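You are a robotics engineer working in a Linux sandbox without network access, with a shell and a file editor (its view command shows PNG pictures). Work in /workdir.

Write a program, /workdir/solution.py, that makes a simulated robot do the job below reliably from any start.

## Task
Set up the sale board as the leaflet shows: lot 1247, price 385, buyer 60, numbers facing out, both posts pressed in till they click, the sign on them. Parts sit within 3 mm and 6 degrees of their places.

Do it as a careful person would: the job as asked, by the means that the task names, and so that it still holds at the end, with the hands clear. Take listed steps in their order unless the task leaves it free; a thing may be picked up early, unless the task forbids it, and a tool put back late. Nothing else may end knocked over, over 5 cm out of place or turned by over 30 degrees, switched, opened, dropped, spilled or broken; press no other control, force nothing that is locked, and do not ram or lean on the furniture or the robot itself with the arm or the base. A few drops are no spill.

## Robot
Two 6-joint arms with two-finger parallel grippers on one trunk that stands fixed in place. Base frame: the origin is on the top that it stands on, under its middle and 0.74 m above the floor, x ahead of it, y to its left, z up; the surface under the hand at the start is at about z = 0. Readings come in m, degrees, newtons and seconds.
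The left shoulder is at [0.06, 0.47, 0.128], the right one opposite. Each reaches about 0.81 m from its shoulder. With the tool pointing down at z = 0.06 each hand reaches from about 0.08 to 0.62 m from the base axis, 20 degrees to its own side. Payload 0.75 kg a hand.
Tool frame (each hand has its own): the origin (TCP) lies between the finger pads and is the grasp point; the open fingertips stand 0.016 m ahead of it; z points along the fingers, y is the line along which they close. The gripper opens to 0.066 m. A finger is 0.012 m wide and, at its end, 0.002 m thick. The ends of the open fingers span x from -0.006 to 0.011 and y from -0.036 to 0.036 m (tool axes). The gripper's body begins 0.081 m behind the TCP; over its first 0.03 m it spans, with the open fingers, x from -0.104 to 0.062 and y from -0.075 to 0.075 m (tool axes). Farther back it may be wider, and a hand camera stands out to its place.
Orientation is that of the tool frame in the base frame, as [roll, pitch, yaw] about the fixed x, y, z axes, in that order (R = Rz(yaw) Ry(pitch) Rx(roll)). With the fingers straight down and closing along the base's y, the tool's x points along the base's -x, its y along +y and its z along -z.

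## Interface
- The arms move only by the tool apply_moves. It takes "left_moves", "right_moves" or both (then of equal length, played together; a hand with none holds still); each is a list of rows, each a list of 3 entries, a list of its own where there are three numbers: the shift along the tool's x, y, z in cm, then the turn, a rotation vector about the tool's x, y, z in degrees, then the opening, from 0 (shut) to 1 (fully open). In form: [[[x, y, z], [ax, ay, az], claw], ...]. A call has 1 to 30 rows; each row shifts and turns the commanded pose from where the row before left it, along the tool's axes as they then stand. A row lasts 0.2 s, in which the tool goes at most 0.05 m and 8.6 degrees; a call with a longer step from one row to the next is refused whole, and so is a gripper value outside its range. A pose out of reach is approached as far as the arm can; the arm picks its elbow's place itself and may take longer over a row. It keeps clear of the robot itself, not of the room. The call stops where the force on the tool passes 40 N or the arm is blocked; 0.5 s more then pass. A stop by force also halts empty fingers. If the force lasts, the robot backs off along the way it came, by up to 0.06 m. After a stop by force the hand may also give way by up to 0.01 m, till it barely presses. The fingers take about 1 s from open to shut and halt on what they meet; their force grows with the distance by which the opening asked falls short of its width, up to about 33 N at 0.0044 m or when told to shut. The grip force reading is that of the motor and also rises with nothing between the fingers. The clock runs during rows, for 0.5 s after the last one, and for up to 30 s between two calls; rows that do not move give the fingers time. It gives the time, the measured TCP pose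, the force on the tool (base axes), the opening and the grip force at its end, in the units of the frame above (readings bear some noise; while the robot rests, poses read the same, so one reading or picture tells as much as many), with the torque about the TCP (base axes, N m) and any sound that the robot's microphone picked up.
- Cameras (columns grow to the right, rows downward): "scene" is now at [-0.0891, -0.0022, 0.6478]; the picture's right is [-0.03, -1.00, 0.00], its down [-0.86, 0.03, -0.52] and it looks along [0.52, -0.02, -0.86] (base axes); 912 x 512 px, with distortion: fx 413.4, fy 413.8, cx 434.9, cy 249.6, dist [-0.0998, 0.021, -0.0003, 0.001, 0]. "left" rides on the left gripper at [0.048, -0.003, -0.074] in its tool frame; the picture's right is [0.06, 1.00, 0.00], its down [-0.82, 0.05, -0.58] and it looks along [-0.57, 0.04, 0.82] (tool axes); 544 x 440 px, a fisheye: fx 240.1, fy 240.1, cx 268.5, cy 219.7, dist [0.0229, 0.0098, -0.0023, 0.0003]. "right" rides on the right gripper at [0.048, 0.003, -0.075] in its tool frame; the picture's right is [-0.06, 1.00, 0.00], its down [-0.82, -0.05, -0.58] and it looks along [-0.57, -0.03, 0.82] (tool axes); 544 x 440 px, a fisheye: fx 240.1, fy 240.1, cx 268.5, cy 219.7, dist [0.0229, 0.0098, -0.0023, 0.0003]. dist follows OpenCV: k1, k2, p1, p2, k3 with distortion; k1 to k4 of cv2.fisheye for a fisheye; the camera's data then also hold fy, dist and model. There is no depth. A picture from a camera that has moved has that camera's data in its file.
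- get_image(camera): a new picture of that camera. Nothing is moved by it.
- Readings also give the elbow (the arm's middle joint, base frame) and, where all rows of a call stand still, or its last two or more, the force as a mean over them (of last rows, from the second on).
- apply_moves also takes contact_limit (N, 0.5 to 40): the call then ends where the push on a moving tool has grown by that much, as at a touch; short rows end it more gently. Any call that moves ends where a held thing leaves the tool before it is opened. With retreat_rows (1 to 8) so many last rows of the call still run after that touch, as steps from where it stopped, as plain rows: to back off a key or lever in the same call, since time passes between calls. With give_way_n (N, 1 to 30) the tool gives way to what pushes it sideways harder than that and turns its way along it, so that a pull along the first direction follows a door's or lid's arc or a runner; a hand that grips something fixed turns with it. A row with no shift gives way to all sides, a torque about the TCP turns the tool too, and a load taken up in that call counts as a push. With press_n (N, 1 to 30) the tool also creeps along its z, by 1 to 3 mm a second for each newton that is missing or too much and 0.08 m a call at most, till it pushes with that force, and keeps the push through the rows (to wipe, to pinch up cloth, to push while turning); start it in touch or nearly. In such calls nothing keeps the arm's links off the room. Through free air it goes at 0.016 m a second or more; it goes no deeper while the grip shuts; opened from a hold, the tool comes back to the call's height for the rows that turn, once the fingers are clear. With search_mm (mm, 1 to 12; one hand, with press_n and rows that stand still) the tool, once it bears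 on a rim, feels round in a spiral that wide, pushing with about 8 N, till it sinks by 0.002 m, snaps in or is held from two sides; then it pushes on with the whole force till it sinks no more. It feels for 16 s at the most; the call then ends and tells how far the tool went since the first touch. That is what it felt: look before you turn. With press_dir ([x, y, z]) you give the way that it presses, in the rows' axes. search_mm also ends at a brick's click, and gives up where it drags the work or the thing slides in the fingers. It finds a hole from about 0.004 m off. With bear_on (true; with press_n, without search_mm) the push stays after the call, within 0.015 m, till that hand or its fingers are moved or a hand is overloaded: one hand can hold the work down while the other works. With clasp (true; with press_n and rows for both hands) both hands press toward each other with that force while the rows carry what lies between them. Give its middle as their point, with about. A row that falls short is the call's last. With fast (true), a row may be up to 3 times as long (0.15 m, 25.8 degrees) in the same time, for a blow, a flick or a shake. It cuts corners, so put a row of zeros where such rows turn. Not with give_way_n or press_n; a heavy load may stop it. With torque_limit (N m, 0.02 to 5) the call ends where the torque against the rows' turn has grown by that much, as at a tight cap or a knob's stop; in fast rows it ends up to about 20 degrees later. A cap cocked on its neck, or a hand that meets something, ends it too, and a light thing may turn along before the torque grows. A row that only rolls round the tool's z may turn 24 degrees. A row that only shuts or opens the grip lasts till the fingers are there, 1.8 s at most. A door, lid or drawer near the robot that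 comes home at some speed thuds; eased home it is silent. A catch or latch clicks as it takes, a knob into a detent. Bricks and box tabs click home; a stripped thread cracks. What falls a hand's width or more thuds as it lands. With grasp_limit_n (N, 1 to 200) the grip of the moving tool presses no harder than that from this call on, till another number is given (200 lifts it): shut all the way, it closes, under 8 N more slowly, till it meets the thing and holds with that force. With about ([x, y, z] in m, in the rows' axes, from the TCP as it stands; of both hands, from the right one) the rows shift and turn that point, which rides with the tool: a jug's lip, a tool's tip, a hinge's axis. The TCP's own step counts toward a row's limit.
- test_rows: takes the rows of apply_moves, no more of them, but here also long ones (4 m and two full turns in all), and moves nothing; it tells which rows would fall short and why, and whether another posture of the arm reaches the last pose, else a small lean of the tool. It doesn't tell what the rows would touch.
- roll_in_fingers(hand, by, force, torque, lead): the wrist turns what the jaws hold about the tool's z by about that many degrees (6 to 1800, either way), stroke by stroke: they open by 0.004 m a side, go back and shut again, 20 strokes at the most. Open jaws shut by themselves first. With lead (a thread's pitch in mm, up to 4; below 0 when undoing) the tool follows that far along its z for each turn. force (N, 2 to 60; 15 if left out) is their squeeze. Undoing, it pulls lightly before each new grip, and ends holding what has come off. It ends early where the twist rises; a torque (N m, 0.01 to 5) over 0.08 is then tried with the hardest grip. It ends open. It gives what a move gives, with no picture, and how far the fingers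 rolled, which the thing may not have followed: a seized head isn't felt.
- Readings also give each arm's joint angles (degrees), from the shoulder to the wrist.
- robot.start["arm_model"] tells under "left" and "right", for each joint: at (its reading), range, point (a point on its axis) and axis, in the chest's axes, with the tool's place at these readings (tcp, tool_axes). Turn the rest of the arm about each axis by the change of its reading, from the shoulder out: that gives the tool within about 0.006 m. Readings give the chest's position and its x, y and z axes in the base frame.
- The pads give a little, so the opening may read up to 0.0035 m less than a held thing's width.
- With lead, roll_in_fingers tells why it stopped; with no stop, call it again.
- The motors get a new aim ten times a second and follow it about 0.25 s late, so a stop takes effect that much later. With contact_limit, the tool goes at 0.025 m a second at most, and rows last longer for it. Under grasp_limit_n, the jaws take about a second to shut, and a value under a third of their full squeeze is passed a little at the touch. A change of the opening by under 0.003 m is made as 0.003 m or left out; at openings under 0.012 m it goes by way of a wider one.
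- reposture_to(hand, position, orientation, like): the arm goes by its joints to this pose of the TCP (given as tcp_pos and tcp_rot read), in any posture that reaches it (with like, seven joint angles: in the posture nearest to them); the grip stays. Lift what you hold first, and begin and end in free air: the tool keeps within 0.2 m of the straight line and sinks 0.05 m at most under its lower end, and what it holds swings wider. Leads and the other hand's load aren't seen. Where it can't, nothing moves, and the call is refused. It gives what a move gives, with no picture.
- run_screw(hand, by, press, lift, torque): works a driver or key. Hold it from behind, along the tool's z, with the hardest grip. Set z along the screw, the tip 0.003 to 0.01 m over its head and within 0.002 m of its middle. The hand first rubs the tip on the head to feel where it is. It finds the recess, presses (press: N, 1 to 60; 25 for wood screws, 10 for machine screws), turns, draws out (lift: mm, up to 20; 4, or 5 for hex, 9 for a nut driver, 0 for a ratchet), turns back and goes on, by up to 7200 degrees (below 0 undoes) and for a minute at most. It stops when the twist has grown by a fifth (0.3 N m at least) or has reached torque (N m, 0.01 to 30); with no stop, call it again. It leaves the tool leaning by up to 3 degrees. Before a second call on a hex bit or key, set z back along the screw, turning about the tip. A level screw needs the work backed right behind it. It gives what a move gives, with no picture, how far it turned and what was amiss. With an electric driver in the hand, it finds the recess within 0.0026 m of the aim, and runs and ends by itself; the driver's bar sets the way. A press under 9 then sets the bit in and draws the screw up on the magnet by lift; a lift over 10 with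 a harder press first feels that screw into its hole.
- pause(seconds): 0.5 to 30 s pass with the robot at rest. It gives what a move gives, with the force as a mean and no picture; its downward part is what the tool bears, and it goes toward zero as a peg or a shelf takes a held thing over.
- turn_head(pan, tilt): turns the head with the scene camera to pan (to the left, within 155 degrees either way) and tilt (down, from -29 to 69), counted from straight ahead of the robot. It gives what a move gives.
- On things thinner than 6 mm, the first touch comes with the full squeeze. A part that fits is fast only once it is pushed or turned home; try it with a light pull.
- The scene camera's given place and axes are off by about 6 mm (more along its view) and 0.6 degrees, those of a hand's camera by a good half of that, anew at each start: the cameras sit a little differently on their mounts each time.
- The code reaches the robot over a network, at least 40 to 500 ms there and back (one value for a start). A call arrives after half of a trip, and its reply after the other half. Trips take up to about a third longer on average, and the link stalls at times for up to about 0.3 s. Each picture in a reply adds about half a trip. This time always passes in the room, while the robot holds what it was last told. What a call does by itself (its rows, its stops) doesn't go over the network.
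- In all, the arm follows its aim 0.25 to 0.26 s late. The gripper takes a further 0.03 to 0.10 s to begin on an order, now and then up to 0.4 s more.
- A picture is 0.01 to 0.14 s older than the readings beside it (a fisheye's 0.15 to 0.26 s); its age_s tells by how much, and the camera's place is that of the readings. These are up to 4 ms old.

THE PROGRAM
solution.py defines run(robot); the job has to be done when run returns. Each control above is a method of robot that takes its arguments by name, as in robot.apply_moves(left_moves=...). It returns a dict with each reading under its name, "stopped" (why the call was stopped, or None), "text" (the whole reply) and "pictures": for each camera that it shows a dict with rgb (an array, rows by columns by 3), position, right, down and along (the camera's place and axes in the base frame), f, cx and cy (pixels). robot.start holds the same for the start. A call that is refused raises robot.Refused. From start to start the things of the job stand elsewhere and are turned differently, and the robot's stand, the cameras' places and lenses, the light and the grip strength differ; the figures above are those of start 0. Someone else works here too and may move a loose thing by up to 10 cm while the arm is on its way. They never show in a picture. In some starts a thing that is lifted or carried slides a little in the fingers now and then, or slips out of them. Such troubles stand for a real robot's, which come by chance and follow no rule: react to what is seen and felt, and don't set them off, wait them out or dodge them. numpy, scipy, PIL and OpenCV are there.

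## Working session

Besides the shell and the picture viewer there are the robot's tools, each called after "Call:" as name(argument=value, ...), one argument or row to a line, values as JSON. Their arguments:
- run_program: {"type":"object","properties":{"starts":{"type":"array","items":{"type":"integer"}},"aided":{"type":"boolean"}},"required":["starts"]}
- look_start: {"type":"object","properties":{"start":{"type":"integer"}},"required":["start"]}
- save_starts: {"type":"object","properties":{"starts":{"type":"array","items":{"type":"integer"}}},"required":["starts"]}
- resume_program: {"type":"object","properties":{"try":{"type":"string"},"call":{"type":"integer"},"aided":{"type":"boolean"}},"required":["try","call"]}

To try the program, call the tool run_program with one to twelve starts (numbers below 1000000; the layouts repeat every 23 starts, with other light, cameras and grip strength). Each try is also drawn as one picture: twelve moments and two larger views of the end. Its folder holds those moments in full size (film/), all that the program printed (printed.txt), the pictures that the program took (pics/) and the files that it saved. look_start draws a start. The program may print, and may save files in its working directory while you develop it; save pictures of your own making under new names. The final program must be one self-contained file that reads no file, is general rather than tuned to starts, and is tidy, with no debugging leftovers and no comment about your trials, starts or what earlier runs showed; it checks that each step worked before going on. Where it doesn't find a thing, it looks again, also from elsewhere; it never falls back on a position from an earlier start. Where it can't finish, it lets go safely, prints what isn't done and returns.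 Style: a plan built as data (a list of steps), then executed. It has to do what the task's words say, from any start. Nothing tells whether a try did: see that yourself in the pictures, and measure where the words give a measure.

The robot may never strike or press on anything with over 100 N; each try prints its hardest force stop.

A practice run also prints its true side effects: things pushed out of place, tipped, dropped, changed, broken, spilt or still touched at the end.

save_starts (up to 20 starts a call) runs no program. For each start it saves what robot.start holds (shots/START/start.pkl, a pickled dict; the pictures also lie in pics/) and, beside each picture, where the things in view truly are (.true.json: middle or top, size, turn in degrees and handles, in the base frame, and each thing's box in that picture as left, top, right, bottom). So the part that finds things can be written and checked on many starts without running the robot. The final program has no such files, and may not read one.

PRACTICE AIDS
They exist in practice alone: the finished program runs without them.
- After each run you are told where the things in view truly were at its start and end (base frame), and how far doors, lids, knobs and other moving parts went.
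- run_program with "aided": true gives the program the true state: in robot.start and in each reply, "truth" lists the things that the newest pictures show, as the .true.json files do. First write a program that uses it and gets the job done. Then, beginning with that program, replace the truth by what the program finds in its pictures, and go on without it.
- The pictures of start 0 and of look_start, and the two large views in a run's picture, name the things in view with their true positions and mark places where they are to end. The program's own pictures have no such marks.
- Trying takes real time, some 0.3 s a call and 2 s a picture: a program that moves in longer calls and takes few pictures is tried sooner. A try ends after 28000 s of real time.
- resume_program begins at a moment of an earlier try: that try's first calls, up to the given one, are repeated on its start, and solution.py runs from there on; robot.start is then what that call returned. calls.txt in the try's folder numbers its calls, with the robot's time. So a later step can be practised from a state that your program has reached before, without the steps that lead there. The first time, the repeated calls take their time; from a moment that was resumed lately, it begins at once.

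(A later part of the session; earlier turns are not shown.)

View /workdir/runs/029_start11/film.png

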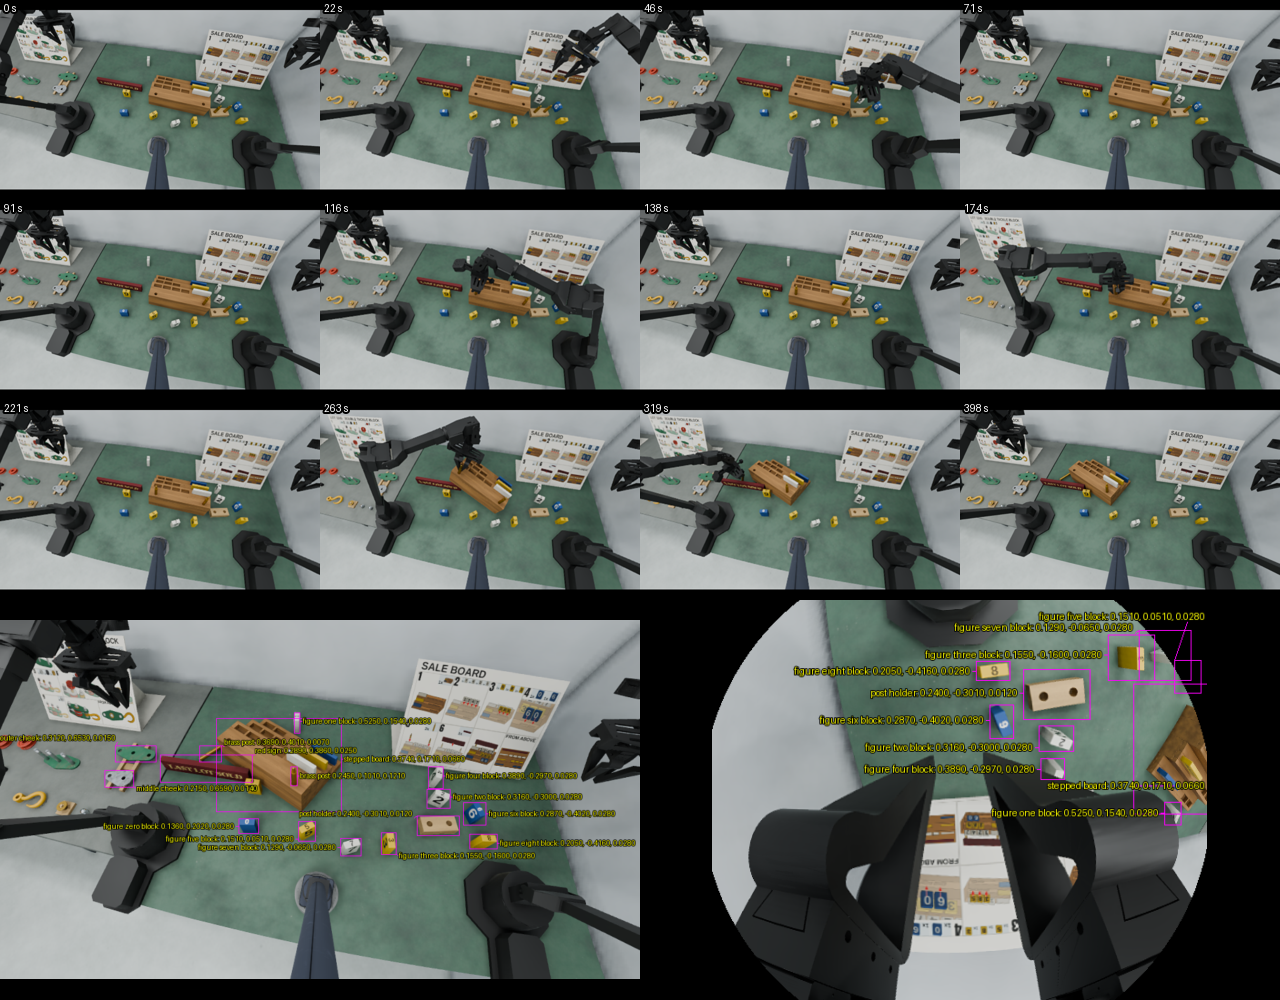

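```bash
cd /workdir; wc -l src/*; cat src/80_job.py
```

```text
   130 src/10_geometry.py
   168 src/20_shapes.py
   283 src/30_view.py
    74 src/35_digits.py
   357 src/40_belief.py
   101 src/60_paths.py
   242 src/65_planner.py
   160 src/70_arms.py
   471 src/80_job.py
  1986 total
# ---------------------------------------------------------------- the job

# A step: a thing of some kind goes by that depth into its seat on the board, turned any of those ways.
Step = namedtuple('Step', 'name kind digit seat turns depth')
ROWS = (('lot', 'white', '1247'), ('price', 'yellow', '385'), ('buyer', 'blue', '60'))
PLAN = ([Step(f'the {digit} of the {title}', paint, digit, seat, [0], POCKET_DEPTH * MM)
         for title, paint, number in ROWS for digit, seat in zip(number, SEATS['board'][paint])]
        + [Step(f'the {side} post', 'post', None, seat, range(0, 360, 15), POST_DEPTH * MM)
           for side, seat in zip(('left', 'right'), SEATS['board']['post'])]
        + [Step('the sign', 'sign', None, SEATS['board']['sign'][0], [0, 180], (POST_LENGTH - POST_SHOULDER) * MM)])
# The touches on a seat: how far the hand aims past the rim, the stride, and how far the thing must then have sunk.
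TOUCHES = (4 * MM, MM, MM), (7.5 * MM, SLOW, 2.3 * MM), (11 * MM, SLOW, np.inf)
ENTERED = 4.5 * MM
ENTRY_TRIES = 6
SURE = 6
MOST_MISHAPS = 2
MOST_EFFORT = 30


class Job:
    def __init__(self, robot):
        self.robot, self.belief = robot, Belief(robot.start)
        self.arms, self.placed, self.clicked = Arms(robot, self.belief), {}, set()
        self.view, self.aim, self.surveyed, self.mishaps = None, None, False, 0
        self.setbacks = Trouble, ValueError, robot.Refused

    # ---- looking

    def look(self, camera):
        belief = self.belief
        self.view = View(camera, self.robot.get_image(camera=camera)['pictures'][camera], belief.balances, belief.mat)
        if belief.mat is None:
            belief.learn_mat(self.view)
        before_look(self, camera)  #dev
        seen = belief.observe(self.view)
        audit(self, camera, seen)  #dev
        return seen

    def step_back(self):
        """Takes the hands out of the way and looks at the whole table."""
        for hand in HANDS:
            self.arms.park(hand)
        self.look('scene')

    def survey(self):
        """Looks at the table with every camera, which also shows the errors of both arms."""
        belief = self.belief
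        if belief.mat is None:
            for hand in HANDS:
                self.arms.draw_in(hand)
            self.look('scene')
        for hand in HANDS:
            spots = [belief.where(thing)[:3, 3] + thing.shape.high * UP for thing in belief.things]
            self.look_from_near(np.array(spots), UP, .25, .2, [hand])
        self.hunt(belief.stock)
        self.surveyed = True

    def look_from_near(self, spots, normals, close, lowest=.12, hands=HANDS):
        options = stations(self.belief, hands, spots, normals, close, lowest)
        if not options:
            raise Trouble('there is no place to look from')
        hand, q = options[0]
        self.arms.park(OTHER[hand])
        self.arms.travel(hand, q)
        return self.look(hand)

    def hunt(self, things):
        """Looks over the mat with the hands' cameras, first where the head can't see, till the things are found."""
        belief = self.belief
        spots = RANDOM.uniform(belief.mat.min(0) + .02 * UP, belief.mat.max(0) + .02 * UP, (400, 3))
        spots = spots[Solids(belief.bodies()).distance(spots) > .01]
        eye = belief.eye(self.view, belief.x)[:3, 3]
        hidden = Solids(belief.bodies()).cast(eye, unit(spots - eye))[0] < norm(spots - eye)
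        spots = np.vstack([spots[::3], spots[hidden]])
        for _ in range(10):
            if all(thing.known for thing in things) or len(spots) < 3:
                break
            self.look_from_near(spots, UP, .3, .22)
            toward = spots - self.view.eye[:3, 3]
            clear = Solids(belief.bodies()).cast(self.view.eye[:3, 3], unit(toward))[0] > norm(toward)
            spots = spots[~(clear & self.view.holds(self.view.project(spots), 40) & (norm(toward) < .45))]

    def inspect(self, blocks):
        """Looks closely at blocks, most of all at the faces that have been read least well."""
        keys = [(block, k, n) for block in blocks for k, n in np.ndindex(len(TURNOVERS), len(PRINTS))]
        faces = np.array([self.belief.where(block) @ TURNOVERS[k] @ PRINTS[n][0] for block, k, n in keys])
        needs = np.array([RANDOM.uniform(4, 8) / (8 + block.prints.get((k, n), (0, 0))[0]) for block, k, n in keys])
        self.look_from_near(faces[:, :3, 3], faces[:, :3, 2] * needs[:, None], .1)

    def expect(self, hand, places):
        """Looks with a hand's camera and makes sure that things show, each near the place it was planned for."""
        seen = self.look(hand)
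        seen += [thing.parent for thing in seen if thing.snug]
        self.check_place(self.belief.board, None)
        for thing, planned in places.items():
            if thing not in seen and not (thing.snug and thing.parent in seen):
                if thing.found and thing.parent not in HANDS:
                    self.belief.lose(thing)
                raise Trouble(f'the {thing.name} does not show where it should')
            self.check_place(thing, planned)

    def check_place(self, thing, planned):
        corners = np.vstack(thing.shape.corners)
        if not thing.known or planned is not None and norm(apply(self.belief.where(thing) - planned, corners)).max() > .018:
            raise Trouble(f'the {thing.name} has moved')

    # ---- choosing

    def reading(self, thing):
        """A block's likeliest digit and turnover."""
        for digit in DIGITS.get(thing.kind, ()):
            block, turnover, _, _ = self.belief.identify(thing.kind, digit)
            if block is thing:
                return digit, turnover
        return None, thing.odds().max(1).argmax() if thing.kind in DIGITS else 0

    def turnover(self, thing):
        """The pose, in a thing's frame, of the frame in which it stands upright and faces front."""
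        return TURNOVERS[self.reading(thing)[1]]

    def seats(self, step, thing):
        """The poses on the board that a step allows a thing."""
        return list(step.seat @ turn(2, np.array(step.turns) * DEG) @ inv(self.turnover(thing)))

    def sits(self, step, thing):
        """Whether a thing is down in the seat of a step; from then on it is known to be there."""
        belief, seats = self.belief, np.array(self.seats(step, thing))
        errors = apply(inv(belief.where(belief.board)) @ belief.where(thing) - seats, np.vstack(thing.shape.corners))
        errors = (abs(errors) / (5 * MM, 5 * MM, 3 * MM)).max((1, 2))
        if thing.parent in HANDS or errors.min() > 1:
            return False
        if not thing.snug:
            belief.hand_over(thing, belief.board)
            belief.insist(lambda x: inv(belief.where(belief.board, x) @ seats[errors.argmin()]) @ belief.where(thing, x),
                          seated(thing.shape))
            thing.snug = True
        return True

    def candidates(self, step):
        """The things that can serve for a step; it looks till it is sure of them."""
        belief = self.belief
        wanted = [belief.board] + [thing for thing in belief.stock if thing.kind == step.kind]
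        for attempt in range(7):
            if step.digit and belief.board.known and belief.all(step.kind):
                block, _, odds, rival = belief.identify(step.kind, step.digit)
                if block and odds > SURE:
                    return [block]
                if block and (rival or attempt % 2) or all(thing.known for thing in wanted):
                    self.inspect({block, rival} - {None})
                    continue
            elif all(thing.known for thing in wanted):
                return wanted[1:]
            self.hunt(wanted)
        raise Trouble(f'{step.name} was not found')

    def done(self, step):
        thing = self.placed.get(step.name)
        if not (thing and thing.known and thing.snug):
            thing = self.placed[step.name] = next((thing for thing in self.candidates(step) if self.sits(step, thing)), None)
        return thing is not None and (thing.kind != 'post' or thing in self.clicked)

    def plan(self, thing, step, keep_clear=()):
        """The next leg for a thing: toward a step's seat or, with no step, aside."""
        upright = inv(self.turnover(thing))
        goals = [self.belief.where(self.belief.board) @ seat for seat in self.seats(step, thing)] if step else []
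        standing, _, *lying = resting_poses(thing.shape)
        leg = plan_leg(self.belief, thing, goals, np.array([standing]) @ upright, keep_clear)
        if not leg and (self.belief.where(thing) @ inv(upright))[2, 2] < .9:
            leg = plan_leg(self.belief, thing, goals, np.array([standing] * 3 + lying) @ upright, keep_clear)
        return leg

    def helpful_drag(self, step, things, cost):
        """A pull on the board that makes a step of that cost cheaper, pull included, or None."""
        belief, board = self.belief, self.belief.board
        spare, start = belief.identify('yellow', '9')[0], board.relative
        movable = [other for other in belief.things
                   if other.kind in LIGHT and not other.parent and other is not spare and self.plan(other, None)]
        drags = plan_drags(belief, np.array([later.seat[:3, 3] for later in PLAN[PLAN.index(step):]]), movable)
        totals = []
        for drag in drags:
            board.relative = drag.path[-1]
            legs = [self.plan(thing, step) for thing in things]
            totals.append(4 + drag.cost + min(leg.cost if leg else 99 for leg in legs))
        board.relative = start
        note('drags', cost, [(len(d.path), len(d.blockers), round(t, 1)) for d, t in zip(drags, totals)])  #dev
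        return drags[np.argmin(totals)] if min(totals, default=np.inf) < cost else None

    # ---- handling

    def home_in(self, hand, target, places, tolerance):
        """Goes to a pose that depends on what is seen, and looks, till the tool is there."""
        for tries in range(6):
            note('home', tries, (target() - self.belief.where(hand))[:3, 3] / MM, round(self.arms.miss(hand, target()) / MM, 2))  #dev
            if self.arms.miss(hand, target()) < tolerance + max(tries - 1, 0) ** 2 * .2 * MM:
                return
            self.arms.reach(hand, target(), .8 * tolerance)
            self.expect(hand, places)
        raise Trouble(f'the {hand} hand does not get to its place')

    def seize(self, thing, hand, grip):
        """Shuts a hand on a thing."""
        belief, arms = self.belief, self.arms
        places, reading = {thing: belief.where(thing)}, self.reading(thing)
        self.aim = hand, places[thing] @ grip.open
        arms.travel(hand, inverse(hand, places[thing] @ grip.open @ BACK), grip.span + TAKING_ROOM)
        self.expect(hand, places)
        if self.reading(thing) != reading:
            raise Trouble(f'the {thing.name} reads otherwise from near')
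        self.home_in(hand, lambda: belief.where(thing) @ grip.open @ BACK, places, 3 * MM)
        try:
            self.home_in(hand, lambda: belief.where(thing) @ grip.open, places, 2.2 * MM)
            arms.open_to(hand, 0)
            note('shut', thing.kind, round(belief.openings[hand] / MM, 1), 'for', grip.width / MM)  #dev
            if abs(belief.openings[hand] + MM - grip.width) > 3.5 * MM + .4 * abs(grip.span - grip.width):
                raise Trouble(f'the grip on the {thing.name} has the wrong width')
        except Trouble:
            self.let_go(hand, grip.span)
            raise

    def let_go(self, hand, width):
        self.arms.open_to(hand, width + LEAVING_ROOM)
        self.arms.line(hand, self.belief.where(hand) @ BACK, BRISK, free=False)

    def lift(self, hand):
        self.arms.line(hand, LIFT @ self.belief.where(hand), BRISK, free=False)

    def get_clear(self):
        """After a slip or a knock: opens a hand that should be empty, raises it and looks."""
        while self.arms.startled:
            hand, held = self.arms.startled.pop(), self.belief.held
            if not held or held.parent != hand:
                self.arms.open_to(hand, max(self.belief.openings[hand], self.arms.grasp + TAKING_ROOM))
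            if np.isfinite(awkwardness(hand, self.belief.where(hand)[None], 3 * DEG)):
                self.lift(hand)
            self.look(hand)

    def take(self, thing, hand, grip):
        belief, giver = self.belief, thing.parent
        self.seize(thing, hand, grip)
        self.clicked.discard(thing)
        self.mishaps = 0
        belief.hand_over(thing, hand)
        thing.relative, self.arms.grasp = thing.relative @ grip.open @ inv(grip.shut), grip.width
        belief.loosen(thing, spread(.7, 3, .7, 3, .4, 4) * (1 + grip.cost / 2), belief.where(hand) @ pose(PAD))
        belief.insist(lambda x: pose(-PAD) @ inv(belief.where(hand, x)) @ belief.where(thing, x) @ grip.shut @ pose(PAD),
                      spread(20, .3, 20, .4, 20, .6 * (1 + 3 * grip.cost)))
        if giver in HANDS:
            self.let_go(giver, belief.openings[giver])
        self.lift(hand)

    def enter(self, thing, tool, depth, places):
        """Starts a held thing into a seat; tool gives the hand's pose for a height over the seat's floor.
        It touches lightly first, or a miss would turn the thing in the fingers; the later tries cast about."""
        belief, arms, hand = self.belief, self.arms, thing.parent
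        for misses in range(ENTRY_TRIES):
            aside = pose(RANDOM.normal(0, MM * (misses > 2), 3) * (1, 1, 0))
            if misses:
                arms.line(hand, aside @ tool(depth + 6 * MM), free=False)
                self.expect(hand, places)
            if thing.kind == 'sign':
                belief.loosen(thing, spread(3, 0, 0, 0, 0, 0), belief.where(thing))
                self.look('scene')
            self.home_in(hand, lambda: aside @ tool(depth + 6 * MM), places, 1.4 * MM)
            for reach, stride, least in TOUCHES:
                arms.line(hand, aside @ tool(depth - reach), stride, free=False)
                sunk = (tool(depth) - belief.where(hand))[2, 3]
                note('entered' if sunk < least or sunk > ENTERED else 'touched', round(sunk / MM, 1), np.round((belief.where(hand) - tool(0))[:2, 3] / MM, 1))  #dev
                if sunk > ENTERED:
                    return
                if sunk < least:
                    break
        self.mishaps += 1
        raise Trouble(f'the {thing.name} does not find its seat')

    def put(self, thing, parent, seat, depth):
        """Sets a held thing into a seat of that depth, or onto the table (parent None), if need be unseen."""
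        belief, arms, hand = self.belief, self.arms, thing.parent
        held = {thing: None} if parent or self.mishaps < MOST_MISHAPS else {}
        places = {**held, parent: belief.where(parent)} if parent else held

        def tool(height):
            return shift(z=height) @ belief.where(parent) @ seat @ inv(thing.relative)

        def lower(newtons):
            """Bears down on the seat's floor; gives the height that is left."""
            arms.line(hand, shift(z=(tool(0) - belief.where(hand))[2, 3]) @ belief.where(hand), free=False,
                      push=-newtons * UP)
            note('lowered to', round((belief.where(hand) - tool(0))[2, 3] / MM, 1), newtons, np.round(arms.reply[hand + '_wrist_force']))  #dev
            return (belief.where(hand) - tool(0))[2, 3]

        self.aim = hand, tool(0)
        for short in (.12, 0)[parent is None:]:
            arms.travel(hand, inverse(hand, tool(LIFT[2, 3])), short=short)
            belief.loosen(thing, spread(.3, .3, 2.5, .2, .2, .2) + spread(0, 0, 0, 1, 1, 0) * (thing.kind == 'sign'))
            self.expect(hand, held if short else places)
            for what, planned in places.items():
                self.check_place(what, planned)
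        if not np.isfinite(awkwardness(hand, tool(0)[None], 2 * DEG)):
            raise Trouble(f'the {thing.name} has turned in the fingers')
        self.home_in(hand, lambda: tool(LIFT[2, 3]), places, 5 * MM)
        arms.sounds = ''
        try:
            if depth:
                self.enter(thing, tool, depth, places)
                if lower(3) > 2 * MM and lower(9) > depth / 2:
                    belief.loosen(thing, spread(2, .3, 3, .3, 6, .3), belief.where(hand) @ pose(PAD))
                    raise Trouble(f'the {thing.name} does not go in')
            else:
                self.home_in(hand, lambda: tool(5 * MM), places, 4 * MM)
                lower(1.5)
        except Trouble:
            self.lift(hand)
            raise
        if parent:
            belief.loosen(parent, on_table(.4, .15))
            belief.set(thing, parent, seat, seated(thing.shape))
        else:
            belief.hand_over(thing, None)
            belief.loosen(thing, spread(1.5, 1.5, 3, 1.5, 1.5, 1.5))
            belief.insist(lambda x: inv(seat) @ belief.where(thing, x), spread(50, 50, .2, .15, .15, 50))
        self.let_go(hand, belief.openings[hand])
        if thing.kind == 'post' and 'snap' in arms.sounds:
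            self.clicked.add(thing)
        self.expect(hand, {thing: None})
        note('put', thing.kind, untwist(inv(seat) @ thing.relative) * np.repeat([1000, 1 / DEG], 3), thing.fit and (thing.fit.count, round(thing.fit.edges, 2)))  #dev

    def press(self, post, hand, grip):
        """Takes a post by its pin and bears down on its shoulder, harder and harder till it clicks."""
        belief, arms = self.belief, self.arms
        self.seize(post, hand, grip)
        over_shoulder = apply(inv(belief.where(post)) @ belief.where(hand), FINGER_PIECES[0])[:, 2].min() - POST_SHOULDER * MM
        on_shoulder, arms.sounds = shift(z=-over_shoulder) @ belief.where(hand), ''
        for newtons in (12, 20, 26, 32, 38):
            reply = arms.line(hand, on_shoulder, free=False, push=-newtons * UP)
            note('pressed', newtons, (belief.where(hand) - on_shoulder)[:3, 3] / MM, np.round(reply[hand + '_wrist_force']))  #dev
            if 'snap' in arms.sounds or reply['stopped']:
                break
        arms.line(hand, shift(z=MM) @ belief.where(hand), free=False)
        self.let_go(hand, grip.width)
        belief.loosen(post, spread(.3, .3, 1, .5, .5, 1))
        belief.loosen(belief.board, on_table(.7, .3))
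        if 'snap' not in arms.sounds:
            raise Trouble('the post has not clicked')
        self.clicked.add(post)

    def stand_up(self, sign):
        """Takes a sign that lies flat by its edges, and passes it to the other hand, which takes it by its faces."""
        leg = plan_grip(self.belief, sign, GRIPS['edge'])
        if not leg:
            raise Trouble('the fallen sign is out of reach')
        self.take(sign, leg.hand, leg.grip)
        self.expect(leg.hand, {sign: None})
        if upside_down(self.view, self.belief.where(sign)):
            flipped = sign.relative @ shift(z=SIGN.high[2]) @ turn(1, np.pi)
            self.belief.set(sign, leg.hand, flipped, spread(1, 1, 1, .5, .5, .5))
        offer, grip = plan_pass(self.belief, sign)
        self.arms.travel(leg.hand, offer)
        self.expect(leg.hand, {sign: None})
        self.take(sign, OTHER[leg.hand], grip)

    def drag(self, hand, grip, path):
        belief, board = self.belief, self.belief.board
        self.seize(board, hand, grip)
        way = np.array(path[1:]) @ inv(path[0]) @ belief.where(hand)
        self.arms.follow(hand, inverse(hand, way), .01, free=False)
        self.arms.line(hand, belief.where(hand), free=False)
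        reached = norm(way[:, :3, 3] - belief.where(hand)[:3, 3]).argmin()
        belief.set(board, None, path[1 + reached], on_table(8, 4))
        self.let_go(hand, grip.width + 8 * MM)
        self.look(hand)
        note('dragged', len(path) - 1, reached + 1, untwist(inv(path[1 + reached]) @ belief.where(board)) * np.repeat([1000, 1 / DEG], 3))  #dev

    def move(self, thing, step, leg, keep_clear=()):
        """Carries out one leg. Once the thing is in the hand, the leg is planned anew for the grip as it is."""
        if leg and leg.stops is None:
            return self.press(thing, leg.hand, leg.grip)
        if leg and thing.parent not in HANDS:
            thing.stops = leg.stops
            self.take(thing, leg.hand, leg.grip)
            leg = self.plan(thing, step, keep_clear)
        if not leg:
            raise Trouble(f'there is no way on for the {thing.name}')
        thing.stops = leg.stops[1:]
        if leg.stops:
            return self.put(thing, None, leg.stops[0], 0)
        return self.put(thing, self.belief.board, self.seats(step, thing)[leg.goal], step.depth)

    # ---- the whole

    def advance(self, step):
        """Does one move toward a step: with its thing, or to bring the board within reach."""
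        belief, held = self.belief, self.belief.held
        things = [thing for thing in self.candidates(step) if thing not in self.clicked]
        for hand in HANDS:
            self.arms.park(hand)
        seat = Solids([(SHAPES[step.kind], belief.where(belief.board) @ step.seat)])
        for other in belief.things:
            if other.kind in LIGHT and not (held or other.snug and other not in things) and seat.distance(
                    apply(belief.where(other), other.shape.outline)).min() < 2 * MM:
                if other not in things:
                    return self.move(other, None, self.plan(other, None))
                things = [other]
        if step.kind == 'sign' and not held and abs(belief.where(things[0])[2, 1]) > .9:
            return self.stand_up(things[0])
        legs = {thing: plan_grip(belief, thing, GRIPS['pin']) if self.sits(step, thing) else self.plan(thing, step)
                for thing in things if held in (None, thing)}
        thing = min(filter(legs.get, legs), key=lambda thing: legs[thing].cost, default=None)
        if held and (not thing or self.mishaps >= MOST_MISHAPS):
            if (aside := self.plan(held, None)) or not thing:
                return self.move(held, None, aside)
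        if not held and (not thing or legs[thing].cost > 18):
            if drag := self.helpful_drag(step, things, legs[thing].cost if thing else np.inf):
                if not drag.blockers:
                    return self.drag(drag.hand, drag.grip, drag.path)
                lane = [(BOARD, T) for T in drag.path[::-2]]
                note('clearing', len(drag.blockers))  #dev
                return self.move(drag.blockers[0], None, self.plan(drag.blockers[0], None, lane), lane)
        if not thing:
            raise Trouble(f'{step.name} is out of reach')
        return self.move(thing, step, legs[thing])

    def work(self):
        """Looks, and works at the first step that is not done, till none is left or one goes on failing.
        Gives the steps from that one on."""
        efforts, left = Counter(), PLAN
        while left and efforts[left[0].name] < MOST_EFFORT:
            self.aim = None
            try:
                self.get_clear()
                if not self.surveyed:
                    self.survey()
                self.step_back()
                left = PLAN
                while left and self.done(left[0]):
                    left = left[1:]
                if left:
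                    note('=====', left[0].name)  #dev
                    efforts[left[0].name] += 1
                    self.advance(left[0])
            except self.setbacks as trouble:
                print(f'At {left[0].name}: {trouble}.')
                note('TROUBLE', trouble, _traceback.format_exc() if isinstance(trouble, ValueError) else '')  #dev
                efforts[left[0].name] += 2
                self.mishaps += 1
                if self.aim:
                    self.belief.snags.append(self.aim)
        return left

    def withdraw(self):
        """Sets down what is still held, and takes the hands away."""
        belief = self.belief
        for _ in range(3):
            with contextlib.suppress(*self.setbacks):
                if belief.held:
                    self.move(belief.held, None, self.plan(belief.held, None))
        with contextlib.suppress(*self.setbacks):
            if held := belief.held:
                hand, lowest = held.parent, apply(belief.where(held), held.shape.outline)[:, 2].min()
                self.arms.line(hand, shift(z=-lowest) @ belief.where(hand), free=False, contact_limit=15)
                belief.hand_over(held, None)
                self.let_go(hand, belief.openings[hand])
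        for hand in HANDS:
            with contextlib.suppress(*self.setbacks):
                self.arms.park(hand)


def run(robot):
    job = Job(robot)
    left = job.work()
    job.withdraw()
    print('Not done: ' + ', '.join(step.name for step in left) + '.' if left else 'The sale board is set up.')
```

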